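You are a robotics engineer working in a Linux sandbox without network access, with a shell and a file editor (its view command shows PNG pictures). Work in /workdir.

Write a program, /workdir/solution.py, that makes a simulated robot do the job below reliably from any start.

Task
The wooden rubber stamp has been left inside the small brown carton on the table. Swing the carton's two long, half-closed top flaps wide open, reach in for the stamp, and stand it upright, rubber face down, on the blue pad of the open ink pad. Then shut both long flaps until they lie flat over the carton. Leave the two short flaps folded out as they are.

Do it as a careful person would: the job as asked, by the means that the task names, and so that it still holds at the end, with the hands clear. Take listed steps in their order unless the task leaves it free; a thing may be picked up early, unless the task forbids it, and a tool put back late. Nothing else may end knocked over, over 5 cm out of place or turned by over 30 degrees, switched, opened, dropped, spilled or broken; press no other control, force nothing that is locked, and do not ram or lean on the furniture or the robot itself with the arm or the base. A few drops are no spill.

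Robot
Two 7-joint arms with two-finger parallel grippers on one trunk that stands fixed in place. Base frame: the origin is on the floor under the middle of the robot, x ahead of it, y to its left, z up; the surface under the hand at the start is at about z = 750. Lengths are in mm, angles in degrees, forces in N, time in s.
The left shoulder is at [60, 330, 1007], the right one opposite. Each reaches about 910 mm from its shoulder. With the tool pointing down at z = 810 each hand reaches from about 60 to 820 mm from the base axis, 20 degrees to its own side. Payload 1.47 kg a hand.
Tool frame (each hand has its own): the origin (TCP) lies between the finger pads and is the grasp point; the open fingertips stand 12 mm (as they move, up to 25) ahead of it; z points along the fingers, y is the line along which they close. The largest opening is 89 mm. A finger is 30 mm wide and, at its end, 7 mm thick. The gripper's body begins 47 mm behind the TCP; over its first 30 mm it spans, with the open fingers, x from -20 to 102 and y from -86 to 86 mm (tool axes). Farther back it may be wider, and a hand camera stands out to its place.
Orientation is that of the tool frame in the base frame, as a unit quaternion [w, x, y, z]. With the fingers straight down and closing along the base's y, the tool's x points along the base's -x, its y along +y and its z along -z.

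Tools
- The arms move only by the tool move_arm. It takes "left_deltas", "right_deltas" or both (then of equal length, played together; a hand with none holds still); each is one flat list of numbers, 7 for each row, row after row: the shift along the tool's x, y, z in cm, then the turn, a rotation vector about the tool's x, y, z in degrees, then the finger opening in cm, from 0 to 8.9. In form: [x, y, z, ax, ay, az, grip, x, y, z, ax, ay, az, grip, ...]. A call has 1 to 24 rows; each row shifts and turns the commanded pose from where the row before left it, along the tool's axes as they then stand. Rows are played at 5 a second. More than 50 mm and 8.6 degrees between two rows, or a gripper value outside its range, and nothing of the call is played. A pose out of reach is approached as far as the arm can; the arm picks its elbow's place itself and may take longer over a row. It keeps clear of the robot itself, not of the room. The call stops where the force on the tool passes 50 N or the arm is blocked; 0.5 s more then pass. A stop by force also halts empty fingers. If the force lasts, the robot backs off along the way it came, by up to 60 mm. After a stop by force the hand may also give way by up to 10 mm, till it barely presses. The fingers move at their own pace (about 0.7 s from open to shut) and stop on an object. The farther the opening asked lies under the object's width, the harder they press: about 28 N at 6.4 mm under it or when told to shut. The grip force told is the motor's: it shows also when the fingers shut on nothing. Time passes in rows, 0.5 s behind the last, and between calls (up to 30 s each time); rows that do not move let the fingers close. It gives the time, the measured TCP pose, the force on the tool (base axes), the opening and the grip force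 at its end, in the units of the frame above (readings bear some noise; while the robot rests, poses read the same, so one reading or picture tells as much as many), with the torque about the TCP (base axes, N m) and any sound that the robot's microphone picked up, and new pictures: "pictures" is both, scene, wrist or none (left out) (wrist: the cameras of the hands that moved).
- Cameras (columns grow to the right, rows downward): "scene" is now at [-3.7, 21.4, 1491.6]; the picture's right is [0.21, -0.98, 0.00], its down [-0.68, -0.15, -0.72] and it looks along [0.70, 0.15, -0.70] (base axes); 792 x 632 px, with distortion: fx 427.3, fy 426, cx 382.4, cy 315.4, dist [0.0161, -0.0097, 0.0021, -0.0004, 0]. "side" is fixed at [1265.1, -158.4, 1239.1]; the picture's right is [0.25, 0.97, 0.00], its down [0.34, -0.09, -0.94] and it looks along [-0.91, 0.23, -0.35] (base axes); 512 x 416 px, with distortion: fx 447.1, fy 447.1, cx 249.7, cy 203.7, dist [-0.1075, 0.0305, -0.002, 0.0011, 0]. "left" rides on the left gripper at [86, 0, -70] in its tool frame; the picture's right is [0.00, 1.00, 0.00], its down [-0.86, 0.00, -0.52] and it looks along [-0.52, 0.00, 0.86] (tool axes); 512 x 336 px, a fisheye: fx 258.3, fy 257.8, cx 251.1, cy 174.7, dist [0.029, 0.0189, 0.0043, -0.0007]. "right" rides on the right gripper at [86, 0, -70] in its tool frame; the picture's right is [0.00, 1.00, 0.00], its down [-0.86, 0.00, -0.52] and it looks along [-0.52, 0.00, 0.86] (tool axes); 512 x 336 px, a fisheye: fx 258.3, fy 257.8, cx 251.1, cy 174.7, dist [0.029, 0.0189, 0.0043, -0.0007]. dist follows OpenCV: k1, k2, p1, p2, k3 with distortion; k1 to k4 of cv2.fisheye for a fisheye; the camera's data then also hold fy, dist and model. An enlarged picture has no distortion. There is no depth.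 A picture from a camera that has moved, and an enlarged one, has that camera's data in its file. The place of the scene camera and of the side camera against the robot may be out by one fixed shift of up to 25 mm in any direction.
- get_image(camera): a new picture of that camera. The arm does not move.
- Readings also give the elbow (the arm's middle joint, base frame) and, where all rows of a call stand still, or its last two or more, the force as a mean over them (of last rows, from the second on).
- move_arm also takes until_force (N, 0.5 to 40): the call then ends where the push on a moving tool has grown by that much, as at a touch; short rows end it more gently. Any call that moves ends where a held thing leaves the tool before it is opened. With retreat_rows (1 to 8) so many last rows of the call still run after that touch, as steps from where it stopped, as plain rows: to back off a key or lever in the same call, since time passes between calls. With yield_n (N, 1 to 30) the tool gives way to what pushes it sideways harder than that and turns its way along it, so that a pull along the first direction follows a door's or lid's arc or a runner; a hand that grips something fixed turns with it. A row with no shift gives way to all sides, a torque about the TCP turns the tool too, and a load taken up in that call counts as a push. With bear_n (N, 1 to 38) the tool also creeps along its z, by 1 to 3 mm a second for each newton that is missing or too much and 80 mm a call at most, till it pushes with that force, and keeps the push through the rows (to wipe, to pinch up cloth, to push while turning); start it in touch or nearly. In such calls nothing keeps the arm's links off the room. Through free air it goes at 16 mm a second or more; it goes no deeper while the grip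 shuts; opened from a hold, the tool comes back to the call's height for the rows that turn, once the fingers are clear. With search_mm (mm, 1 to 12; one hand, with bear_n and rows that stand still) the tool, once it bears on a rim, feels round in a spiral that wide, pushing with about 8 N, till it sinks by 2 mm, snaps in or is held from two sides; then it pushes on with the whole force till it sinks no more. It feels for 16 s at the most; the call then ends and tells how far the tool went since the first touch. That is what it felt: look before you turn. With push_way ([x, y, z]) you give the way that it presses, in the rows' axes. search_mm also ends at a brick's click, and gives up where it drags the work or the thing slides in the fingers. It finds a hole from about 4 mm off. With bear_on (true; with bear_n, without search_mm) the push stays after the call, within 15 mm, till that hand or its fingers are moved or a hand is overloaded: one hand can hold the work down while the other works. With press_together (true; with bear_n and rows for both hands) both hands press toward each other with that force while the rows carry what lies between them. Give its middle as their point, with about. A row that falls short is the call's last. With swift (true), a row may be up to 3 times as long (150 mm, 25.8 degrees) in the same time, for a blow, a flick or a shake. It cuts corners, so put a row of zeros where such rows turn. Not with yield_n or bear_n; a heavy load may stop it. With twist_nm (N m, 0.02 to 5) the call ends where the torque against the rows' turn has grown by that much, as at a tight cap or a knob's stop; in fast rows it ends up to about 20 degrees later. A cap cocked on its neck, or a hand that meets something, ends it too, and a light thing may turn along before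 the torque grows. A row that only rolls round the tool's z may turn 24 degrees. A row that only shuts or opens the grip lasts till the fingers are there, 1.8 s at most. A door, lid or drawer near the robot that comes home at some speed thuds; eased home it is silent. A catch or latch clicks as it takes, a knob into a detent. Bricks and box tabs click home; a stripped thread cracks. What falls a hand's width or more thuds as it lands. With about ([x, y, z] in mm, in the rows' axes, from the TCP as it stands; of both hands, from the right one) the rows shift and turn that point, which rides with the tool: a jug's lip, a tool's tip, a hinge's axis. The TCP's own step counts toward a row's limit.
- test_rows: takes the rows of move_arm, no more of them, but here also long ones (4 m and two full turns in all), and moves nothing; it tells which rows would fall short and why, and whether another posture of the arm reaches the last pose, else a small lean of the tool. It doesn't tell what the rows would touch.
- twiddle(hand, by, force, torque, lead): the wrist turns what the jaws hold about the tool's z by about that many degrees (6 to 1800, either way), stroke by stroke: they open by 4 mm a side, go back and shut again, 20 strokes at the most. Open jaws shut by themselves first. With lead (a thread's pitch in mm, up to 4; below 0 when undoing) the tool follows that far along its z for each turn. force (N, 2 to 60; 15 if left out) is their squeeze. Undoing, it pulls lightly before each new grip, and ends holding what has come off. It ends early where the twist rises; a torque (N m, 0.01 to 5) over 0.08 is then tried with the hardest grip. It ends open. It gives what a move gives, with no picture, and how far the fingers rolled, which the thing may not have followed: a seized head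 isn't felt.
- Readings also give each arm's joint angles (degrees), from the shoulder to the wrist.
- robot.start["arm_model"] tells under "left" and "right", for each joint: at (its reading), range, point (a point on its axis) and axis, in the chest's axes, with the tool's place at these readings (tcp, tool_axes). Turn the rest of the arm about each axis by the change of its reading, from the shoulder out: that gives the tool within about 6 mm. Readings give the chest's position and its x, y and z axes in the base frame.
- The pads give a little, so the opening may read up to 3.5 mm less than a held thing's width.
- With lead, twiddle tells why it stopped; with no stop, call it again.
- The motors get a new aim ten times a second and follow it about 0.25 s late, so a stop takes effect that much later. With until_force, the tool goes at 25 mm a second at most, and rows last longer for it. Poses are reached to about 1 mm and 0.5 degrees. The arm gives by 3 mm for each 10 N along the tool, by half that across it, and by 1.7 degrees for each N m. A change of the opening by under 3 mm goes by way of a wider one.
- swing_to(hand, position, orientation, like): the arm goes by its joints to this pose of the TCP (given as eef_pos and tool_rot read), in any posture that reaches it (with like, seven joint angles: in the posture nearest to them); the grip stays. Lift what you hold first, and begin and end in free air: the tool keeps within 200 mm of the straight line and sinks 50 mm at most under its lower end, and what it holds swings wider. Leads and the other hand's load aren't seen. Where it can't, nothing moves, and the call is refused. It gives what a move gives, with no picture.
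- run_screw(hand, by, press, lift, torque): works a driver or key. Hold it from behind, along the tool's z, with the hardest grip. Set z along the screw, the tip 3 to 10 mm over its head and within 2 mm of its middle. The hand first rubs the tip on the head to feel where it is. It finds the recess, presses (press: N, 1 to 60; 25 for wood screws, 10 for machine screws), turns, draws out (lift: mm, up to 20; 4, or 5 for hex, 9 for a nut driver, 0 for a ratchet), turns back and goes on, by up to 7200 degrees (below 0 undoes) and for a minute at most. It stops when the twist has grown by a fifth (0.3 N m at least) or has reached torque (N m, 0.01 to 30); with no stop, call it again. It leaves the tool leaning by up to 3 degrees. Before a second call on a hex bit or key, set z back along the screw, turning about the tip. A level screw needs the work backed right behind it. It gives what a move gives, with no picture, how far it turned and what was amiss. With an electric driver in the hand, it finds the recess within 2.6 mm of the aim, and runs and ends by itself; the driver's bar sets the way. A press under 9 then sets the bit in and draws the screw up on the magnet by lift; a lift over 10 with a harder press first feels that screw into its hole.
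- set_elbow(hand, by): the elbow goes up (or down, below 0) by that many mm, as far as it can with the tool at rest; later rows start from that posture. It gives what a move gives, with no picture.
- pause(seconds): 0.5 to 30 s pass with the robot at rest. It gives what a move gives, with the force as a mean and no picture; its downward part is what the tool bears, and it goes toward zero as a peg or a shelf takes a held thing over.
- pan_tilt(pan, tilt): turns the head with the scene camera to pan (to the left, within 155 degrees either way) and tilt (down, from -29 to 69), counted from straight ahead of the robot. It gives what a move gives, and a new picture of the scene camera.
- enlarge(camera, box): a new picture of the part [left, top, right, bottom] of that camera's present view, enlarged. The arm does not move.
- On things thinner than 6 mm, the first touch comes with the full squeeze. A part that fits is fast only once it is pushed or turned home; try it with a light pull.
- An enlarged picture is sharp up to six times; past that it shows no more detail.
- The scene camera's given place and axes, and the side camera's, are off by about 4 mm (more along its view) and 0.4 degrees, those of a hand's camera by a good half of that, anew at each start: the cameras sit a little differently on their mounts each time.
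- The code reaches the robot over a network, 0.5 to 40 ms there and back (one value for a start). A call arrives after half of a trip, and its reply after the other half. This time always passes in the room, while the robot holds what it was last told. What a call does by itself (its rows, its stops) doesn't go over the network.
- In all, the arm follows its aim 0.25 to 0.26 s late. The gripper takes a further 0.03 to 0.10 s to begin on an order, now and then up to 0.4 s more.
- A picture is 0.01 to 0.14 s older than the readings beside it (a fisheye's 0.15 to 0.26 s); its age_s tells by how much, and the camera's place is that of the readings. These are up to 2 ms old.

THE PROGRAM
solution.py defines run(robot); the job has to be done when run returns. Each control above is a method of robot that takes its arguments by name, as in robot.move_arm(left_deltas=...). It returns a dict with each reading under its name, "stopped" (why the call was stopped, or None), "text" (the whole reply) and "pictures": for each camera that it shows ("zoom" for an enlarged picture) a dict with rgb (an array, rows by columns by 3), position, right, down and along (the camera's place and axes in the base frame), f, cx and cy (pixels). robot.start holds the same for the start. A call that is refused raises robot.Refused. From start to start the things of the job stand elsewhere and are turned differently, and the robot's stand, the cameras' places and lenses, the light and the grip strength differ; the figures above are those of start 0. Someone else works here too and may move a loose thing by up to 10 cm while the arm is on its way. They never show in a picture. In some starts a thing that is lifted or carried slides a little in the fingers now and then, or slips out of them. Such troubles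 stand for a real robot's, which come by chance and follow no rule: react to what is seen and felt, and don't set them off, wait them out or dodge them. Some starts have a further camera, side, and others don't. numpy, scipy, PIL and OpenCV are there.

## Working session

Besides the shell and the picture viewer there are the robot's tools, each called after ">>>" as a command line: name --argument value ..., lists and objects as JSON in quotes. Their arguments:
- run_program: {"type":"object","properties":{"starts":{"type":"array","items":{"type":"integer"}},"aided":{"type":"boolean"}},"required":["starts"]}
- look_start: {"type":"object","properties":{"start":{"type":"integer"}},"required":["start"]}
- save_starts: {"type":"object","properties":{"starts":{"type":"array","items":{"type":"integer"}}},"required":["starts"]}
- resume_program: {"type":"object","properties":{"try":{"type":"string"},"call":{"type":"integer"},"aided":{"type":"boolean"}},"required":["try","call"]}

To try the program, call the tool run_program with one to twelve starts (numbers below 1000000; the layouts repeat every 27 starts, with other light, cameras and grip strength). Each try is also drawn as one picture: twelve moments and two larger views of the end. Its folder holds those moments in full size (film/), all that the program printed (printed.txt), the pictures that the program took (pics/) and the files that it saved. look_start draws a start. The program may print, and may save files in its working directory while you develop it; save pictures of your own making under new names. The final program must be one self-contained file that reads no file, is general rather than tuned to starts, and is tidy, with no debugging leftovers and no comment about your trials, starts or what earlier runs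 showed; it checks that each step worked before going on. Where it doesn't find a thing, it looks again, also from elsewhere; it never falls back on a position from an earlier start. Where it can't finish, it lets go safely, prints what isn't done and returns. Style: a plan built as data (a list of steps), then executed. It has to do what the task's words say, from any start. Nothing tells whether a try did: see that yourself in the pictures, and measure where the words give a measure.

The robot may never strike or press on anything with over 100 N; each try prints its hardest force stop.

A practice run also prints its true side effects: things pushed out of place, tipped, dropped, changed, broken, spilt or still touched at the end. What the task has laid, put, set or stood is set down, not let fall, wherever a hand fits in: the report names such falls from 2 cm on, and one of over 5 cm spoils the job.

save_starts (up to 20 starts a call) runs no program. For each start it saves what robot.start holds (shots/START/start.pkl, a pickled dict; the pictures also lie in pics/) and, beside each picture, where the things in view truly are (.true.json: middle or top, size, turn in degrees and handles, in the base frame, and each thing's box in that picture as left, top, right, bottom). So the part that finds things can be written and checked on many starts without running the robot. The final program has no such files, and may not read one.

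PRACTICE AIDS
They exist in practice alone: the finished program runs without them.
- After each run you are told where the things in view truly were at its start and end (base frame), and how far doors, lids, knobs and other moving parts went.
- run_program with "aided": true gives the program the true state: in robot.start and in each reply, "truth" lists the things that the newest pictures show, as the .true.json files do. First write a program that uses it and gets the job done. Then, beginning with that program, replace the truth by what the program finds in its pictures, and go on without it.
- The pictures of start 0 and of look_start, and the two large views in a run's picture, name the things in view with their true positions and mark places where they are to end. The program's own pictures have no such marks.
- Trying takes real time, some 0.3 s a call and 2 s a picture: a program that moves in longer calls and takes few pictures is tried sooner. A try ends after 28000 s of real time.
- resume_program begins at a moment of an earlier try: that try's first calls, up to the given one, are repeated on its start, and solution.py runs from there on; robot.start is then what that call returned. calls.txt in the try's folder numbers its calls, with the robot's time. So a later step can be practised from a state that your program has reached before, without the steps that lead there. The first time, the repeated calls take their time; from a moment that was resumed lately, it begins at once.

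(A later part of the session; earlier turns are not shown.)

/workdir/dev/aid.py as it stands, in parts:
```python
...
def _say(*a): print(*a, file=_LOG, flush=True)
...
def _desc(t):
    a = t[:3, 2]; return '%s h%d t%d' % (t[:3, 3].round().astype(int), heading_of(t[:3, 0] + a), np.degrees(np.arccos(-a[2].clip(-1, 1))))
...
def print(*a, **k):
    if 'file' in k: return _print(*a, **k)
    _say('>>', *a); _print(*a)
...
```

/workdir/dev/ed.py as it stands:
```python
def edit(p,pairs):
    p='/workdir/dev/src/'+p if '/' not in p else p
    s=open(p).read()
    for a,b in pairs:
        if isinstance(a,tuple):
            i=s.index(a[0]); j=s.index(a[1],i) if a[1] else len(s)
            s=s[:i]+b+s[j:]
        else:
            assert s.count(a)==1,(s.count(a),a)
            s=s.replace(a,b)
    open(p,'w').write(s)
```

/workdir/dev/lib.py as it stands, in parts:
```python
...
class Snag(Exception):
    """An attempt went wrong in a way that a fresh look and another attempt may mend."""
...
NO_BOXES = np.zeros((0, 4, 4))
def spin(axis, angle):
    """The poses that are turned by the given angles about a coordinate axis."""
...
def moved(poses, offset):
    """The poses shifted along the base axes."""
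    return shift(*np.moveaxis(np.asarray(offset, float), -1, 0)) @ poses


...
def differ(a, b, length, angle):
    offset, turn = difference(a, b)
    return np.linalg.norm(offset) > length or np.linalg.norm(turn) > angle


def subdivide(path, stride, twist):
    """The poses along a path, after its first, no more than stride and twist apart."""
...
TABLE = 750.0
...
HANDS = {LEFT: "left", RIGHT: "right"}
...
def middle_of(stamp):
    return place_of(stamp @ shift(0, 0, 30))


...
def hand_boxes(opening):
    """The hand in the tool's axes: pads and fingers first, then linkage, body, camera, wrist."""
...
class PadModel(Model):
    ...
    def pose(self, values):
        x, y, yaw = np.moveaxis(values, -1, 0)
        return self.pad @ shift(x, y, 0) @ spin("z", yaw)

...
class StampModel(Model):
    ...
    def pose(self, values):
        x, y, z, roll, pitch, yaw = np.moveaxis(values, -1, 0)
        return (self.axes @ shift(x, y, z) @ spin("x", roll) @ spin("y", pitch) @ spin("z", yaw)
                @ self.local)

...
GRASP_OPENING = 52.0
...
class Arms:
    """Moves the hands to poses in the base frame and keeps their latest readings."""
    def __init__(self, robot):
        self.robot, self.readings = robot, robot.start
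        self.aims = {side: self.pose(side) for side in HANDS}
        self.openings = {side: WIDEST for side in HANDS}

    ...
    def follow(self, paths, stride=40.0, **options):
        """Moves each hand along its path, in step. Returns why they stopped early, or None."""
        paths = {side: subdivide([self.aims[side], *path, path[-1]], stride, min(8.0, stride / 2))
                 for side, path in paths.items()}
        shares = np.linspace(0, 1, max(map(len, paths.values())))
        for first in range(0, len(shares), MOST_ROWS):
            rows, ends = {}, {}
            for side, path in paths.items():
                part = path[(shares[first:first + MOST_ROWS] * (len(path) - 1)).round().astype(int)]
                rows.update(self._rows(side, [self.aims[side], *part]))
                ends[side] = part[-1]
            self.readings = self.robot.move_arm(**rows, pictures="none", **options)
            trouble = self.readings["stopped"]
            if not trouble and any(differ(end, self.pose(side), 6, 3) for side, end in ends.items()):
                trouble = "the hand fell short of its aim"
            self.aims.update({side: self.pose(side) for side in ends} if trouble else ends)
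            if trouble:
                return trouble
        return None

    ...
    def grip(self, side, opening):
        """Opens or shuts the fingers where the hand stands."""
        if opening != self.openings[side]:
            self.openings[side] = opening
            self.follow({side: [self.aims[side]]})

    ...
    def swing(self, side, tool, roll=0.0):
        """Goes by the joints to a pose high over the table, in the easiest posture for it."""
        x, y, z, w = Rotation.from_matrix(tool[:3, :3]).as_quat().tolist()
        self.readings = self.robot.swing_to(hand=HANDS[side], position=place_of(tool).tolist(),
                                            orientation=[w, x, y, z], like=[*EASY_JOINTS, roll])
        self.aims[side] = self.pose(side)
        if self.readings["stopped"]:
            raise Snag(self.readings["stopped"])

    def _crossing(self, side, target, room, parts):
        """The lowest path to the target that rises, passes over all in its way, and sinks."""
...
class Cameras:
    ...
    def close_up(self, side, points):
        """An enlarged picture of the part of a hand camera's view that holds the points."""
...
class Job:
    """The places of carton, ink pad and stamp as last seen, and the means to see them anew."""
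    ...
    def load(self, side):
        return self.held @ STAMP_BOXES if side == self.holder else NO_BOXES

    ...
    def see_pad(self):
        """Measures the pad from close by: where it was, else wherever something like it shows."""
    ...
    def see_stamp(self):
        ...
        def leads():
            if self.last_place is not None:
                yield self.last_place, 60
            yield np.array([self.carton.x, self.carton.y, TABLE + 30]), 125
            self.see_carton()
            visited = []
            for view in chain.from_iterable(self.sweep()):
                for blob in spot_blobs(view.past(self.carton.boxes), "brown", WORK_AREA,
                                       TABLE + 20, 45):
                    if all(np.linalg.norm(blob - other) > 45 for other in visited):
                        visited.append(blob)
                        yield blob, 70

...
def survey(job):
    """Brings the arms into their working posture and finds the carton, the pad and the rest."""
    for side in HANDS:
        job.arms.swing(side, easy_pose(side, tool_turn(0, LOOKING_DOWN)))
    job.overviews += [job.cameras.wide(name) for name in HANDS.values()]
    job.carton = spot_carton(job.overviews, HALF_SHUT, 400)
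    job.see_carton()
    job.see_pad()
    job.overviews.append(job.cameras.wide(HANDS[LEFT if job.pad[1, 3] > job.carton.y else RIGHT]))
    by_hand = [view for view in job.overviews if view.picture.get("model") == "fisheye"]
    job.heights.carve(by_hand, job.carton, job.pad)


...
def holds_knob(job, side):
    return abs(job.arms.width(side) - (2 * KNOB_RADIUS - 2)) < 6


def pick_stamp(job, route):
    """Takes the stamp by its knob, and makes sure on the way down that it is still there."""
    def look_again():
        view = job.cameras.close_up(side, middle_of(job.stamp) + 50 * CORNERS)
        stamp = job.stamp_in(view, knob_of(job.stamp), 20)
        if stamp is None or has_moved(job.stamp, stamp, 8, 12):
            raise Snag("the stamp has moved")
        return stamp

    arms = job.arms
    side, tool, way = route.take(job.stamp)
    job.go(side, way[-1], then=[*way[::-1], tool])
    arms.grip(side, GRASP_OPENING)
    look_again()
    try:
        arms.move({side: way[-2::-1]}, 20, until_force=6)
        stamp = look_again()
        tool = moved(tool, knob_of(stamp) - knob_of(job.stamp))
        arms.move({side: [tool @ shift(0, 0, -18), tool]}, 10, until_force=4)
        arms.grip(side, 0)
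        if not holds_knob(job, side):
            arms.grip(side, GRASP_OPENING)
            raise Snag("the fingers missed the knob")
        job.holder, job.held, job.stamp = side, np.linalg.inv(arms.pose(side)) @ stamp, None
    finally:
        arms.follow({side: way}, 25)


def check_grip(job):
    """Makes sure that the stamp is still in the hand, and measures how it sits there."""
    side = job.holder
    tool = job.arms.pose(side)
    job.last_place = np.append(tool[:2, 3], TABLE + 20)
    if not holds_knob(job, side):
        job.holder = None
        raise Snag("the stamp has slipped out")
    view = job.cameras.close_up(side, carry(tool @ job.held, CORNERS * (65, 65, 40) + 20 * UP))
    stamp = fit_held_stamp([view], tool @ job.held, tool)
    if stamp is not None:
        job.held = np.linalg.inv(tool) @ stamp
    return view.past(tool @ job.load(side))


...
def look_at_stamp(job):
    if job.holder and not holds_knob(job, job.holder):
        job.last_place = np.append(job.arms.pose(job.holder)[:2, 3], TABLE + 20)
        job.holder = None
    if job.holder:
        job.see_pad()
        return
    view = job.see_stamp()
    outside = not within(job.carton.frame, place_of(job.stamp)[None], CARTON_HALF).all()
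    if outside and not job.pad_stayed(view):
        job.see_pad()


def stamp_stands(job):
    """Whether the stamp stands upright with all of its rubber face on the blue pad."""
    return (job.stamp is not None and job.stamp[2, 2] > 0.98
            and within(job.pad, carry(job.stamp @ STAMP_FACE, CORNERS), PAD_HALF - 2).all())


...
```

```bash
cd /workdir && cp /tmp/clean.py solution.py; cat runs/015_start90014/log.txt; sed -n '/== leave/,$p' runs/014_start700035/log.txt | cut -c1-110 | head -20
```

```text
err [ 1.4  1.3 -0.3] [ 0.2 -0.1  0.1] 8.8 None clock: 8.8 | left_eef_pos: [568.4, 273.3, 1009.7] | left_tool_rot: [-0.002, 0.964, 0.0, 0.266] | left_ft_force: [0.2, -0.2, -0.3] | left_torque: [-0.03, -0.02, 0.0] | lef
    then [ 1.2  1.4 -0.1] [ 0.2 -0.1  0.1] 9.8 None clock: 9.8 | left_eef_pos: [568.2, 273.4, 1009.9] | left_tool_ro
err [-1.7 -1.8  1.2] [-0.2  0.1  0.2] 12.3 None clock: 12.3 | left_eef_pos: [552.3, 64.2, 1096.2] | left_tool_rot: [0.001, 0.963, -0.002, 0.268] | left_ft_force: [0.1, 0.8, 0.0] | left_torque: [-0.02, -0.01, -0.01] | l
    then [-1.8 -1.1  1.3] [-0.1  0.2  0.1] 13.2 None clock: 13.2 | left_eef_pos: [552.2, 64.9, 1096.3] | left_tool_ro
    then [-1.8 -1.1  1.3] [-0.1  0.2  0.1] 14.2 None clock: 14.2 | left_eef_pos: [552.2, 64.9, 1096.3] | left_tool_ro
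err [-0.8  1.8  0. ] [-0.1  0.1  0.1] 15.9 None clock: 15.9 | left_eef_pos: [644.2, 193.8, 1035.0] | left_tool_rot: [0.001, 0.963, -0.001, 0.268] | left_ft_force: [0.3, -0.5, -0.3] | left_torque: [0.01, -0.03, 0.0] | l
    then [-1.   1.5  0.2] [-0.1  0.2  0.1] 16.8 None clock: 16.8 | left_eef_pos: [644.0, 193.5, 1035.2] | left_tool_r
err [-1.8  0.4  0.6] [-0.1  0.2  0.1] 17.8 None clock: 17.8 | left_eef_pos: [643.2, 192.4, 1070.6] | left_tool_rot: [0.001, 0.963, -0.001, 0.269] | left_ft_force: [-0.4, 0.0, 0.2] | left_torque: [-0.01, -0.02, -0.03]
    then [-1.8  0.5  0.1] [-0.1  0.1  0.1] 18.7 None clock: 18.7 | left_eef_pos: [643.2, 192.5, 1070.1] | left_tool_r
    then [-1.8  0.5  0.2] [-0.1  0.2  0.1] 19.6 None clock: 19.6 | left_eef_pos: [643.2, 192.5, 1070.2] | left_tool_r
err [-256.9   -1.2   -0.6] [-0.2  0.1 -0.1] 21.8 None clock: 21.8 | left_eef_pos: [843.1, 190.8, 1069.4] | left_tool_rot: [0.002, 0.963, 0.0, 0.268] | left_ft_force: [0.0, 0.0, -0.5] | left_torque: [-0.01, 0.0, 0.01] | left_
    then [-256.8   -1.    -0.3] [-0.2  0.1 -0.1] 22.8 None clock: 22.8 | left_eef_pos: [843.2, 191.0, 1069.7] | left_tool_r
    then [-256.8   -1.    -0.4] [-0.2  0.1 -0.1] 23.7 None clock: 23.7 | left_eef_pos: [843.2, 191.0, 1069.6] | left_tool_r
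err [-259.2   -2.5    0. ] [-0.2  0.1 -0.1] 25.9 None clock: 25.9 | left_eef_pos: [640.8, 189.5, 1070.0] | left_tool_rot: [0.002, 0.963, 0.0, 0.268] | left_ft_force: [-0.4, -1.0, 0.2] | left_torque: [-0.02, 0.01, -0.01] | le
    then [-259.2   -2.5   -0.2] [-0.2  0.1 -0.1] 26.9 None clock: 26.9 | left_eef_pos: [640.8, 189.5, 1069.8] | left_tool_r
    then [-259.2   -2.6   -0.1] [-0.2  0.1 -0.1] 27.8 None clock: 27.8 | left_eef_pos: [640.8, 189.4, 1069.9] | left_tool_r
err [-257.6    0.2   -2.6] [-0.1  0.1 -0. ] 29.5 None clock: 29.5 | left_eef_pos: [442.4, 192.2, 1067.4] | left_tool_rot: [0.001, 0.963, 0.0, 0.268] | left_ft_force: [0.2, -1.0, -0.3] | left_torque: [0.02, -0.01, 0.01] | lef
    then [-257.5    0.2   -2.7] [-0.2  0.1 -0.1] 30.5 None clock: 30.5 | left_eef_pos: [442.5, 192.2, 1067.3] | left_tool_r
    then [-257.5    0.2   -2.7] [-0.2  0.1 -0.1] 31.4 None clock: 31.4 | left_eef_pos: [442.5, 192.2, 1067.3] | left_tool_r
['stopped', 'text', 'clock', 'left_eef_pos', 'left_tool_rot', 'left_ft_force', 'left_mean force', 'left_torque', 'left_gripper_width', 'left_grip_force', 'left_joint angles', 'left_elbow', 'right_eef_pos', 'right_tool_rot', 'right_ft_force', 'right_mean force', 'right_torque', 'right_gripper_width', 'right_grip_force', 'right_joint angles', 'right_elbow', "left joints allow a turn about the tool's z of", 'chest position', 'chest axes', 'head pan, tilt', 'truth', 'pictures']
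== leave the stamp standing on the ink pad
  161 249s move_ l [648 193 981] h0 t31 w88.8 F0.5 J [-14   9  29 117 -25  27  33] e1290 
  find_stamp 24 err [688 193 764] h0 t180 1.2s
  fit_pad 25 err [682 196 764] h0 t180 0.4s
== let go of the stamp
== take the hands clear
  163 252s move_ l [ 645  192 1049] h0 t31 w88.8 F0.5 J [-15   4  31 112 -16  36  26] e1298 
>> take the hands clear: the hand fell short of its aim
>> Done.
END 252.2 None None None cpu 47
```

```bash
cd /workdir/dev && cat > /tmp/e.py <<'E'
import sys,re; sys.path.insert(0,'/workdir/dev')
from ed import edit
edit('4_robot.py',[
('''        self.aims = {side: self.pose(side) for side in HANDS}
''',''),
('''            self.aims.update({side: self.pose(side) for side in ends} if trouble else ends)
''',''),
('''        self.aims[side] = self.pose(side)
''',''),
('min(8.0, stride / 2)','min(7.0, stride / 2)'),
('differ(end, self.pose(side), 6, 3)','differ(end, self.pose(side), 8, 3)'),
])
for f in ('4_robot.py','5_steps.py'):
    p='/workdir/dev/src/'+f; s=open(p).read()
    s=re.sub(r'\.aims\[(-?side)\]',r'.pose(\1)',s); open(p,'w').write(s)
edit('5_steps.py',[
('''def pick_stamp''','''def has_slipped(job):
    """Whether the held stamp has left the fingers; if so, notes where to look for it."""
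    side = job.holder
    if holds_knob(job, side) and "left the tool" not in str(job.arms.readings["stopped"]):
        return False
    job.holder, job.last_place = None, np.append(job.arms.pose(side)[:2, 3], TABLE + 20)
    job.arms.grip(side, GRASP_OPENING)
    return True


def pick_stamp'''),
(('''    side = job.holder
    tool = job.arms.pose(side)
    job.last_place''','    view = job.cameras.close_up(side, carry'),'''    side = job.holder
    if has_slipped(job):
        raise Snag("the stamp has slipped out")
    tool = job.arms.pose(side)
'''),
('''        if not holds_knob(job, side):
            raise Snag("the stamp has slipped out")
        arms.grip(side, GRASP_OPENING + 4)''','''        if has_slipped(job):
            raise Snag("the stamp has slipped out")
        arms.grip(side, GRASP_OPENING + 4)'''),
(('''    if job.holder and not holds_knob(job, job.holder):''','''        job.see_pad()
        return'''),'''    if job.holder and not has_slipped(job):
'''),
('yield self.last_place, 60','yield self.last_place, 100'),
('PAD_HALF - 2).all())','PAD_HALF - 4).all())'),
])
E
python3 /tmp/e.py && grep -n "aims" src/*; cat > inject.py <<'E'
# ---- fault injection (dev only): FAULTS maps a start number to a list of faults
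import os, re
_START = int(re.findall(r'start(\d+)', os.getcwd())[-1]) if re.search(r'start\d+', os.getcwd()) else None
_F = {}
_init = Job.__init__
def _job_init(self, robot):
    _init(self, robot)
    key = int(round(sum(robot.start['left_eef_pos']) * 10 + sum(robot.start['right_eef_pos']) * 10))
    _F.update(FAULTS.get(_START) or FAULTS.get(key) or {}); _say('FAULTS', _START, key, _F)
Job.__init__ = _job_init
_travel = Arms.travel
def _drop(self, side, turn):
    if turn: self.follow({side: [self.pose(side) @ spin('y', turn)]})
    self.grip(side, 60); self.grip(side, 0); _say('INJECT drop at', _desc(self.pose(side)))
    raise Snag('injected drop')
def travel(self, side, target, room, load=NO_BOXES, then=()):
    if len(load) and _F.get('drop'):
        share, turn = _F['drop'].pop(0)
        path = self._crossing(side, target, room, np.concatenate([hand_boxes(31), load]))
        poses = subdivide(path[:2], 10, 4)
        self.follow({side: [path[0], poses[int(share * (len(poses) - 1))]]})
        _drop(self, side, turn)
    return _travel(self, side, target, room, load, then)
Arms.travel = travel
_survey, _pick, _swing = survey, pick_stamp, swing_flaps
def pick_stamp(job, route):
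    if _F.get('stamp'):
        job.stamp = moved(job.stamp, _F.pop('stamp')); job.last_place = middle_of(job.stamp); _say('INJECT stamp')
    if _F.get('pad'):
        dx, dy, a = _F.pop('pad'); job.pad = moved(job.pad, (dx, dy, 0)) @ spin('z', a); _say('INJECT pad')
    _pick(job, route)
def swing_flaps(job, flaps, goal):
    if _F.get('carton') and _F['carton'][0] == goal:
        _, dx, dy, a = _F.pop('carton'); c = job.carton; job.carton = replace(c, x=c.x + dx, y=c.y + dy, yaw=c.yaw + a); _say('INJECT carton')
    _swing(job, flaps, goal)
E
cat > build.py <<'E'
"""python3 dev/build.py [aid|log|lib] ['{faults}'] : writes solution.py (with the dev aid appended if asked) and dev/lib.py"""
import sys,glob,pickle,os
src=''.join(open(f).read() for f in sorted(glob.glob('/workdir/dev/src/[0-9]_*.py')))
open('/workdir/dev/lib.py','w').write(src)
if len(sys.argv)>1 and sys.argv[1]!='lib':
    src+='\n\nMODE=%r\n'%sys.argv[1]+open('/workdir/dev/aid.py').read()
if len(sys.argv)>2:
    faults=eval(sys.argv[2])
    for s in list(faults):
        p=f'/workdir/shots/{s}/start.pkl'
        if os.path.exists(p):
            st=pickle.load(open(p,'rb')); faults[int(round(sum(st['left_eef_pos'])*10+sum(st['right_eef_pos'])*10))]=faults[s]
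    src+='\nFAULTS=%r\n'%faults+open('/workdir/dev/inject.py').read()
if len(sys.argv)<2 or sys.argv[1]!='lib':
    open('/workdir/solution.py','w').write(src)
print(len(src.splitlines()),'lines')
E
python3 build.py log "{0:dict(drop=[(0,25)]),1:dict(drop=[(.35,0)]),2:dict(drop=[(.75,-30)]),4:dict(drop=[(1,30)]),5:dict(pad=(60,70,20),carton=(167,-50,60,10),stamp=(50,20,0))}"
```

```text
1687 lines
```

>>> run_program --starts '[0,1,2,4,5]' --aided true

```text
start 0: the program ran to its end; ended at 196 s after 119 calls; force stops 0; side effects: stamp tipped; stamp was dropped, not set down; rubber stamp was let fall 20 cm into its place; picture: runs/016_start0/film.png
truly, at the start (base frame, mm): small carton front flap middle [650.0, -149.0, 911.0], turned to 42.0 degrees (shut 0.0, open 170.0); small carton back flap middle [650.0, -31.0, 911.0], turned to 42.0 degrees (shut 0.0, open 170.0); rubber stamp middle [650.0, -90.0, 790.0], turned -90.0 degrees; ink pad top [663.0, 356.0, 764.0], turned 11.0 degrees; small carton left flap middle [485.0, -90.0, 880.0], turned to 170.0 degrees (shut 0.0, open 170.0); wire nippers middle [420.0, 235.0, 754.0], turned -94.0 degrees; blue nipper grip middle [454.0, 230.0, 754.0], turned to 22.0 degrees (shut 22.0, open 0.0); top blue notebook cover middle [456.0, 463.0, 912.0], turned to -0.0 degrees (shut 0.0, open 178.0); notebook middle [453.0, 457.0, 903.0], turned -87.0 degrees; notebook middle [456.0, 461.0, 909.0], turned -86.0 degrees; notebook middle [448.0, 455.0, 896.0], turned -86.0 degrees; notebook middle [451.0, 450.0, 890.0], turned -86.0 degrees; notebook middle [451.0, 448.0, 883.0], turned -85.0 degrees; notebook middle [452.0, 445.0, 877.0], turned -85.0 degrees; notebook middle [453.0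, 444.0, 870.0], turned -86.0 degrees; notebook middle [451.0, 440.0, 864.0], turned -86.0 degrees
truly, at the end (base frame, mm): small carton front flap middle [650.0, -223.0, 888.0], turned to 167.3 degrees (shut 0.0, open 170.0); small carton back flap middle [650.0, 43.0, 889.0], turned to 165.5 degrees (shut 0.0, open 170.0); rubber stamp middle [595.0, -90.0, 770.0], turned -74.0 degrees; ink pad top [663.0, 356.0, 764.0], turned 11.0 degrees; small carton left flap middle [485.0, -90.0, 880.0], turned to 170.0 degrees (shut 0.0, open 170.0); small carton middle [650.0, -90.0, 815.0], turned 0.0 degrees; small carton right flap middle [815.0, -90.0, 880.0], turned to 170.0 degrees (shut 0.0, open 170.0); wire nippers middle [707.0, -355.0, 754.0], turned 180.0 degrees; red nipper grip middle [704.0, -389.0, 754.0], turned to 22.0 degrees (shut 22.0, open 0.0); top pink notebook cover middle [725.0, -489.0, 783.0], turned to -0.0 degrees (shut 0.0, open 178.0); notebook middle [715.0, -491.0, 780.0], turned -90.0 degrees; notebook middle [716.0, -493.0, 773.0], turned -89.0 degrees; notebook middle [716.0, -492.0, 766.0], turned -90.0 degrees; notebook middle [716.0, -491.0, 760.0], turned -90.0 degrees; notebook middle [716.0, -493.0, 753.0], turned -90.0 degrees; blue nipper grip middle [454.0, 230.0, 754.0], turned to 22.0 degrees (shut 22.0, open 0.0)
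truly, parts that move: small carton front flap turns from 0 (shut) to 170 (open) degrees: 42 at the start, 41.9 to 167.3 on the way, 167.3 at the end; small carton back flap turns from 0 (shut) to 170 (open) degrees: 42 at the start, 42 to 165.5 on the way, 165.5 at the end; small carton left flap turns from 0 (shut) to 170 (open) degrees: 170 at the start, 170 to 170 on the way, 170 at the end; blue nipper grip turns from 22 (shut) to 0 (open) degrees: 22 at the start, 22 to 22 on the way, 22 at the end; top blue notebook cover turns from 0 (shut) to 178 (open) degrees: -0 at the start, -0 to -0 on the way, -0 at the end; small carton right flap turns from 0 (shut) to 170 (open) degrees: 170 at the start, 170 to 170 on the way, 170 at the end; red nipper grip turns from 22 (shut) to 0 (open) degrees: 22 at the start, 22 to 22 on the way, 22 at the end; top pink notebook cover turns from 0 (shut) to 178 (open) degrees: -0 at the start, -0 to -0 on the way, -0 at the end
stand the stamp on the ink pad: injected drop
stand the stamp on the ink pad: no hand has room to take the stamp to the pad
stand the stamp on the ink pad: no hand has room to take the stamp to the pad
stand the stamp on the ink pad: no hand has room to take the stamp to the pad
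stand the stamp on the ink pad: no hand has room to take the stamp to the pad
stand the stamp on the ink pad: no hand has room to take the stamp to the pad
stand the stamp on the ink pad: no hand has room to take the stamp to the pad
stand the stamp on the ink pad: no hand has room to take the stamp to the pad
stand the stamp on the ink pad: no hand has room to take the stamp to the pad
stand the stamp on the ink pad: no hand has room to take the stamp to the pad
stand the stamp on the ink pad: no hand has room to take the stamp to the pad
stand the stamp on the ink pad: no hand has room to take the stamp to the pad
stand the stamp on the ink pad: no hand has room to take the stamp to the pad
stand the stamp on the ink pad: no hand has room to take the stamp to the pad
Not done: stand the stamp on the ink pad; shut both long flaps; leave the stamp standing on the ink pad.

start 1: the program ran to its end; ended at 270 s after 172 calls; force stops 0; side effects: rubber stamp was let fall 5 cm into its place; picture: runs/016_start1/film.png
truly, at the start (base frame, mm): small carton front flap middle [600.0, -99.0, 911.0], turned to 42.0 degrees (shut 0.0, open 170.0); small carton back flap middle [600.0, 19.0, 911.0], turned to 42.0 degrees (shut 0.0, open 170.0); rubber stamp middle [600.0, -40.0, 790.0], turned -90.0 degrees; ink pad top [680.0, 250.0, 764.0], turned -118.0 degrees; small carton left flap middle [435.0, -40.0, 880.0], turned to 170.0 degrees (shut 0.0, open 170.0); wire nippers middle [370.0, 285.0, 754.0], turned -94.0 degrees; blue nipper grip middle [404.0, 280.0, 754.0], turned to 22.0 degrees (shut 22.0, open 0.0); small carton middle [600.0, -40.0, 815.0], turned 0.0 degrees; notebook middle [403.0, 507.0, 903.0], turned -87.0 degrees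; notebook middle [406.0, 511.0, 909.0], turned -86.0 degrees; top blue notebook cover middle [406.0, 513.0, 912.0], turned to -0.0 degrees (shut 0.0, open 178.0); notebook middle [401.0, 500.0, 890.0], turned -86.0 degrees; notebook middle [398.0, 505.0, 896.0], turned -86.0 degrees; notebook middle [401.0, 498.0, 883.0], turned -85.0 degrees; notebook middle [402.0, 495.0, 877.0], turned -85.0 degrees; notebook middle [403.0, 494.0, 870.0], turned -86.0 degrees
truly, at the end (base frame, mm): small carton front flap middle [600.0, -173.0, 888.0], turned to 166.5 degrees (shut 0.0, open 170.0); small carton back flap middle [600.0, 94.0, 885.0], turned to 170.0 degrees (shut 0.0, open 170.0); rubber stamp middle [629.0, 55.0, 918.0], turned -105.0 degrees; ink pad top [680.0, 250.0, 764.0], turned -118.0 degrees; small carton left flap middle [435.0, -40.0, 880.0], turned to 170.0 degrees (shut 0.0, open 170.0); small carton right flap middle [765.0, -40.0, 880.0], turned to 170.0 degrees (shut 0.0, open 170.0); small carton middle [600.0, -40.0, 815.0], turned 0.0 degrees; wire nippers middle [657.0, -305.0, 754.0], turned 180.0 degrees; red nipper grip middle [654.0, -339.0, 754.0], turned to 22.0 degrees (shut 22.0, open 0.0); top pink notebook cover middle [675.0, -439.0, 783.0], turned to -0.0 degrees (shut 0.0, open 178.0); notebook middle [665.0, -441.0, 780.0], turned -90.0 degrees; notebook middle [666.0, -443.0, 773.0], turned -89.0 degrees; notebook middle [666.0, -442.0, 766.0], turned -90.0 degrees; ink pad middle [712.0, 233.0, 758.0], turned -118.0 degrees; notebook middle [666.0, -441.0, 760.0], turned -90.0 degrees; notebook middle [666.0, -443.0, 753.0], turned -90.0 degrees
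truly, parts that move: small carton front flap turns from 0 (shut) to 170 (open) degrees: 42 at the start, 41.9 to 166.5 on the way, 166.5 at the end; small carton back flap turns from 0 (shut) to 170 (open) degrees: 42 at the start, 42 to 170 on the way, 170 at the end; small carton left flap turns from 0 (shut) to 170 (open) degrees: 170 at the start, 170 to 170 on the way, 170 at the end; blue nipper grip turns from 22 (shut) to 0 (open) degrees: 22 at the start, 22 to 22 on the way, 22 at the end; top blue notebook cover turns from 0 (shut) to 178 (open) degrees: -0 at the start, -0 to -0 on the way, -0 at the end; small carton right flap turns from 0 (shut) to 170 (open) degrees: 170 at the start, 170 to 170 on the way, 170 at the end; red nipper grip turns from 22 (shut) to 0 (open) degrees: 22 at the start, 22 to 22 on the way, 22 at the end; top pink notebook cover turns from 0 (shut) to 178 (open) degrees: -0 at the start, -0 to -0 on the way, -0 at the end
stand the stamp on the ink pad: injected drop
stand the stamp on the ink pad: no hand has room to take the stamp to the pad
stand the stamp on the ink pad: no hand has room to take the stamp to the pad
stand the stamp on the ink pad: no hand has room to take the stamp to the pad
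stand the stamp on the ink pad: the stamp has moved
stand the stamp on the ink pad: the stamp has moved
stand the stamp on the ink pad: the stamp has moved
stand the stamp on the ink pad: the stamp has moved
stand the stamp on the ink pad: the stamp has moved
stand the stamp on the ink pad: the stamp has moved
stand the stamp on the ink pad: the stamp has moved
stand the stamp on the ink pad: the stamp has moved
stand the stamp on the ink pad: the stamp has moved
stand the stamp on the ink pad: the stamp has moved
Not done: stand the stamp on the ink pad; shut both long flaps; leave the stamp standing on the ink pad.

start 2: the program ran to its end; ended at 206 s after 119 calls; force stops 0; side effects: stamp tipped; stamp was dropped, not set down; rubber stamp was let fall 20 cm into its place; picture: runs/016_start2/film.png
truly, at the start (base frame, mm): small carton front flap middle [600.0, -149.0, 911.0], turned to 42.0 degrees (shut 0.0, open 170.0); small carton back flap middle [600.0, -31.0, 911.0], turned to 42.0 degrees (shut 0.0, open 170.0); rubber stamp middle [600.0, -90.0, 790.0], turned -90.0 degrees; ink pad top [511.0, 247.0, 764.0], turned -117.0 degrees; small carton left flap middle [435.0, -90.0, 880.0], turned to 170.0 degrees (shut 0.0, open 170.0); wire nippers middle [370.0, 235.0, 754.0], turned -94.0 degrees; top blue notebook cover middle [406.0, 463.0, 912.0], turned to -0.0 degrees (shut 0.0, open 178.0); notebook middle [406.0, 461.0, 909.0], turned -86.0 degrees; notebook middle [403.0, 457.0, 903.0], turned -87.0 degrees; blue nipper grip middle [404.0, 230.0, 754.0], turned to 22.0 degrees (shut 22.0, open 0.0); notebook middle [398.0, 455.0, 896.0], turned -86.0 degrees; notebook middle [401.0, 450.0, 890.0], turned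 -86.0 degrees; notebook middle [401.0, 448.0, 883.0], turned -85.0 degrees; notebook middle [402.0, 445.0, 877.0], turned -85.0 degrees
truly, at the end (base frame, mm): small carton front flap middle [600.0, -224.0, 888.0], turned to 166.1 degrees (shut 0.0, open 170.0); small carton back flap middle [600.0, 43.0, 888.0], turned to 166.9 degrees (shut 0.0, open 170.0); rubber stamp middle [602.0, 89.0, 766.0], turned -130.0 degrees; ink pad top [511.0, 248.0, 764.0], turned -117.0 degrees; ink pad middle [543.0, 231.0, 758.0], turned -117.0 degrees; small carton left flap middle [435.0, -90.0, 880.0], turned to 170.0 degrees (shut 0.0, open 170.0); blue nipper grip middle [404.0, 230.0, 754.0], turned to 22.0 degrees (shut 22.0, open 0.0); small carton middle [600.0, -90.0, 815.0], turned 0.0 degrees; wire nippers middle [370.0, 235.0, 754.0], turned -94.0 degrees; wire nippers middle [657.0, -355.0, 754.0], turned 180.0 degrees; small carton right flap middle [765.0, -90.0, 880.0], turned to 170.0 degrees (shut 0.0, open 170.0); notebook middle [406.0, 461.0, 909.0], turned -86.0 degrees; top blue notebook cover middle [406.0, 463.0, 912.0], turned to -0.0 degrees (shut 0.0, open 178.0); notebook middle [403.0, 457.0, 903.0], turned -87.0 degrees; red nipper grip middle [654.0, -389.0, 754.0], turned to 22.0 degrees (shut 22.0, open 0.0); notebook middle [401.0, 450.0, 890.0], turned -86.0 degrees
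truly, parts that move: small carton front flap turns from 0 (shut) to 170 (open) degrees: 42 at the start, 41.9 to 166.1 on the way, 166.1 at the end; small carton back flap turns from 0 (shut) to 170 (open) degrees: 42 at the start, 42 to 166.9 on the way, 166.9 at the end; small carton left flap turns from 0 (shut) to 170 (open) degrees: 170 at the start, 170 to 170 on the way, 170 at the end; top blue notebook cover turns from 0 (shut) to 178 (open) degrees: -0 at the start, -0 to -0 on the way, -0 at the end; blue nipper grip turns from 22 (shut) to 0 (open) degrees: 22 at the start, 22 to 22 on the way, 22 at the end; small carton right flap turns from 0 (shut) to 170 (open) degrees: 170 at the start, 170 to 170 on the way, 170 at the end; red nipper grip turns from 22 (shut) to 0 (open) degrees: 22 at the start, 22 to 22 on the way, 22 at the end; top pink notebook cover turns from 0 (shut) to 178 (open) degrees: -0 at the start, -0 to -0 on the way, -0 at the end
stand the stamp on the ink pad: injected drop
stand the stamp on the ink pad: no hand has room to take the stamp to the pad
stand the stamp on the ink pad: no hand has room to take the stamp to the pad
stand the stamp on the ink pad: no hand has room to take the stamp to the pad
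stand the stamp on the ink pad: no hand has room to take the stamp to the pad
stand the stamp on the ink pad: no hand has room to take the stamp to the pad
stand the stamp on the ink pad: no hand has room to take the stamp to the pad
stand the stamp on the ink pad: no hand has room to take the stamp to the pad
stand the stamp on the ink pad: no hand has room to take the stamp to the pad
stand the stamp on the ink pad: no hand has room to take the stamp to the pad
stand the stamp on the ink pad: no hand has room to take the stamp to the pad
stand the stamp on the ink pad: no hand has room to take the stamp to the pad
stand the stamp on the ink pad: no hand has room to take the stamp to the pad
stand the stamp on the ink pad: no hand has room to take the stamp to the pad
Not done: stand the stamp on the ink pad; shut both long flaps; leave the stamp standing on the ink pad.

start 4: the program ran to its end; ended at 272 s after 166 calls; force stops 0; side effects: none; picture: runs/016_start4/film.png
truly, at the start (base frame, mm): small carton front flap middle [650.0, -149.0, 911.0], turned to 42.0 degrees (shut 0.0, open 170.0); small carton back flap middle [650.0, -31.0, 911.0], turned to 42.0 degrees (shut 0.0, open 170.0); rubber stamp middle [650.0, -90.0, 790.0], turned -90.0 degrees; ink pad top [623.0, 218.0, 764.0], turned -82.0 degrees; small carton left flap middle [485.0, -90.0, 880.0], turned to 170.0 degrees (shut 0.0, open 170.0); wire nippers middle [420.0, 235.0, 754.0], turned -94.0 degrees; blue nipper grip middle [454.0, 230.0, 754.0], turned to 22.0 degrees (shut 22.0, open 0.0); wire offcut middle [388.0, 295.0, 754.0], turned -80.0 degrees; notebook middle [453.0, 457.0, 903.0], turned -87.0 degrees; notebook middle [451.0, 450.0,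 890.0], turned -86.0 degrees; notebook middle [448.0, 455.0, 896.0], turned -86.0 degrees; notebook middle [456.0, 461.0, 909.0], turned -86.0 degrees; top blue notebook cover middle [456.0, 463.0, 912.0], turned to -0.0 degrees (shut 0.0, open 178.0); notebook middle [451.0, 448.0, 883.0], turned -85.0 degrees; notebook middle [452.0, 445.0, 877.0], turned -85.0 degrees; notebook middle [453.0, 444.0, 870.0], turned -86.0 degrees
truly, at the end (base frame, mm): small carton front flap middle [650.0, -134.0, 882.0], turned to -0.0 degrees (shut 0.0, open 170.0); small carton back flap middle [650.0, -42.0, 882.0], turned to -0.0 degrees (shut 0.0, open 170.0); rubber stamp middle [623.0, 218.0, 800.0], turned 98.0 degrees; ink pad top [624.0, 217.0, 764.0], turned -82.0 degrees; small carton left flap middle [485.0, -88.0, 880.0], turned to 170.0 degrees (shut 0.0, open 170.0); ink pad middle [660.0, 222.0, 758.0], turned -82.0 degrees; notebook middle [456.0, 461.0, 909.0], turned -86.0 degrees; top blue notebook cover middle [456.0, 463.0, 912.0], turned to -0.0 degrees (shut 0.0, open 178.0); notebook middle [453.0, 457.0, 903.0], turned -87.0 degrees; notebook middle [451.0, 450.0, 890.0], turned -86.0 degrees; notebook middle [448.0, 455.0, 896.0], turned -86.0 degrees; notebook middle [451.0, 448.0, 883.0], turned -85.0 degrees; notebook middle [452.0, 445.0, 877.0], turned -85.0 degrees; notebook middle [453.0, 444.0, 870.0], turned -86.0 degrees; notebook middle [451.0, 440.0, 864.0], turned -86.0 degrees; notebook middle [453.0, 439.0, 857.0], turned -85.0 degrees
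truly, parts that move: small carton front flap turns from 0 (shut) to 170 (open) degrees: 42 at the start, -0 to 167.8 on the way, -0 at the end; small carton back flap turns from 0 (shut) to 170 (open) degrees: 42 at the start, -0 to 165.8 on the way, -0 at the end; small carton left flap turns from 0 (shut) to 170 (open) degrees: 170 at the start, 170 to 170 on the way, 170 at the end; blue nipper grip turns from 22 (shut) to 0 (open) degrees: 22 at the start, 22 to 22 on the way, 22 at the end; top blue notebook cover turns from 0 (shut) to 178 (open) degrees: -0 at the start, -0 to -0 on the way, -0 at the end; small carton right flap turns from 0 (shut) to 170 (open) degrees: 170 at the start, 170 to 170 on the way, 170 at the end; red nipper grip turns from 22 (shut) to 0 (open) degrees: 22 at the start, 22 to 22 on the way, 22 at the end; top pink notebook cover turns from 0 (shut) to 178 (open) degrees: -0 at the start, -0 to -0 on the way, -0 at the end
stand the stamp on the ink pad: injected drop
Done.

start 5: the program ran to its end; ended at 280 s after 186 calls; force stops 0; side effects: none; picture: runs/016_start5/film.png
truly, at the start (base frame, mm): small carton front flap middle [650.0, -99.0, 911.0], turned to 42.0 degrees (shut 0.0, open 170.0); small carton back flap middle [650.0, 19.0, 911.0], turned to 42.0 degrees (shut 0.0, open 170.0); rubber stamp middle [650.0, -40.0, 790.0], turned -90.0 degrees; ink pad top [612.0, 367.0, 764.0], turned -38.0 degrees; small carton left flap middle [485.0, -40.0, 880.0], turned to 170.0 degrees (shut 0.0, open 170.0); wire nippers middle [420.0, 285.0, 754.0], turned -94.0 degrees; blue nipper grip middle [454.0, 280.0, 754.0], turned to 22.0 degrees (shut 22.0, open 0.0); notebook middle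 [451.0, 500.0, 890.0], turned -86.0 degrees; notebook middle [453.0, 507.0, 903.0], turned -87.0 degrees; notebook middle [448.0, 505.0, 896.0], turned -86.0 degrees; notebook middle [456.0, 511.0, 909.0], turned -86.0 degrees; top blue notebook cover middle [456.0, 513.0, 912.0], turned to -0.0 degrees (shut 0.0, open 178.0); notebook middle [451.0, 498.0, 883.0], turned -85.0 degrees; notebook middle [452.0, 495.0, 877.0], turned -85.0 degrees; notebook middle [453.0, 494.0, 870.0], turned -86.0 degrees; notebook middle [451.0, 490.0, 864.0], turned -86.0 degrees
truly, at the end (base frame, mm): small carton front flap middle [650.0, -86.0, 882.0], turned to -0.0 degrees (shut 0.0, open 170.0); small carton back flap middle [650.0, 6.0, 882.0], turned to -0.0 degrees (shut 0.0, open 170.0); rubber stamp middle [610.0, 365.0, 800.0], turned -37.0 degrees; ink pad top [611.0, 367.0, 764.0], turned -38.0 degrees; top blue notebook cover middle [456.0, 513.0, 912.0], turned to -0.0 degrees (shut 0.0, open 178.0); notebook middle [456.0, 511.0, 909.0], turned -86.0 degrees; notebook middle [453.0, 507.0, 903.0], turned -87.0 degrees; notebook middle [448.0, 505.0, 896.0], turned -86.0 degrees; notebook middle [451.0, 500.0, 890.0], turned -86.0 degrees; notebook middle [451.0, 498.0, 883.0], turned -85.0 degrees; notebook middle [452.0, 495.0, 877.0], turned -85.0 degrees; notebook middle [453.0, 494.0, 870.0], turned -86.0 degrees; notebook middle [451.0, 490.0, 864.0], turned -86.0 degrees; notebook middle [453.0, 489.0, 857.0], turned -85.0 degrees; notebook middle [450.0, 484.0, 851.0], turned -85.0 degrees; notebook middle [451.0, 484.0, 844.0], turned -86.0 degrees
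truly, parts that move: small carton front flap turns from 0 (shut) to 170 (open) degrees: 42 at the start, -0 to 165.7 on the way, -0 at the end; small carton back flap turns from 0 (shut) to 170 (open) degrees: 42 at the start, -0 to 166.2 on the way, -0 at the end; small carton left flap turns from 0 (shut) to 170 (open) degrees: 170 at the start, 170 to 170 on the way, 170 at the end; blue nipper grip turns from 22 (shut) to 0 (open) degrees: 22 at the start, 22 to 22 on the way, 22 at the end; top blue notebook cover turns from 0 (shut) to 178 (open) degrees: -0 at the start, -0 to -0 on the way, -0 at the end; small carton right flap turns from 0 (shut) to 170 (open) degrees: 170 at the start, 170 to 170 on the way, 170 at the end; red nipper grip turns from 22 (shut) to 0 (open) degrees: 22 at the start, 22 to 22 on the way, 22 at the end; top pink notebook cover turns from 0 (shut) to 178 (open) degrees: -0 at the start, -0 to -0 on the way, -0 at the end
swing both long flaps wide open: the carton has moved
stand the stamp on the ink pad: the stamp has moved
stand the stamp on the ink pad: the ink pad has moved
Done.
```

```bash
cd /workdir; ls; ls dev dev/src runs | head -120; wc -l dev/src/*
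```

```text
dev
pics
runs
shots
solution.py
start0
dev:
aid.py
build.py
col.py
digest.py
e1.py
e2.py
e3.py
e4.py
e5.py
ed.py
explib.py
geo.py
inject.py
kin.py
lib.py
m0.png
m1.png
m2.png
mont.py
replay.py
src
summ.py
t.png
t2.png
t_c.py
t_fit.py
t_held.py
t_pad.py
t_plan.py
t_push.py
t_scan.py
t_scan2.py
t_start.py
tile.py

dev/src:
1_shapes.py
2_vision.py
3_planning.py
4_robot.py
5_steps.py

runs:
003_start16
004_start1
005_start1
006_start0
006_start11
006_start2
006_start4
006_start5
006_start8
008_start8
009_start0
009_start16
010_start15
010_start3
010_start9
011_start15
011_start20
011_start3
011_start9
012_start250007
012_start31337
012_start4106
012_start612345
012_start73421
012_start888810
013_start107
013_start143
013_start204
013_start250007
013_start305
013_start4106
013_start440
013_start612345
014_start123456
014_start15555
014_start345678
014_start420420
014_start52011
014_start700009
014_start700035
014_start90014
014_start9020
014_start999999
015_start90014
016_start0
016_start1
016_start2
016_start4
016_start5
  265 dev/src/1_shapes.py
  468 dev/src/2_vision.py
  258 dev/src/3_planning.py
  141 dev/src/4_robot.py
  420 dev/src/5_steps.py
 1552 total
```

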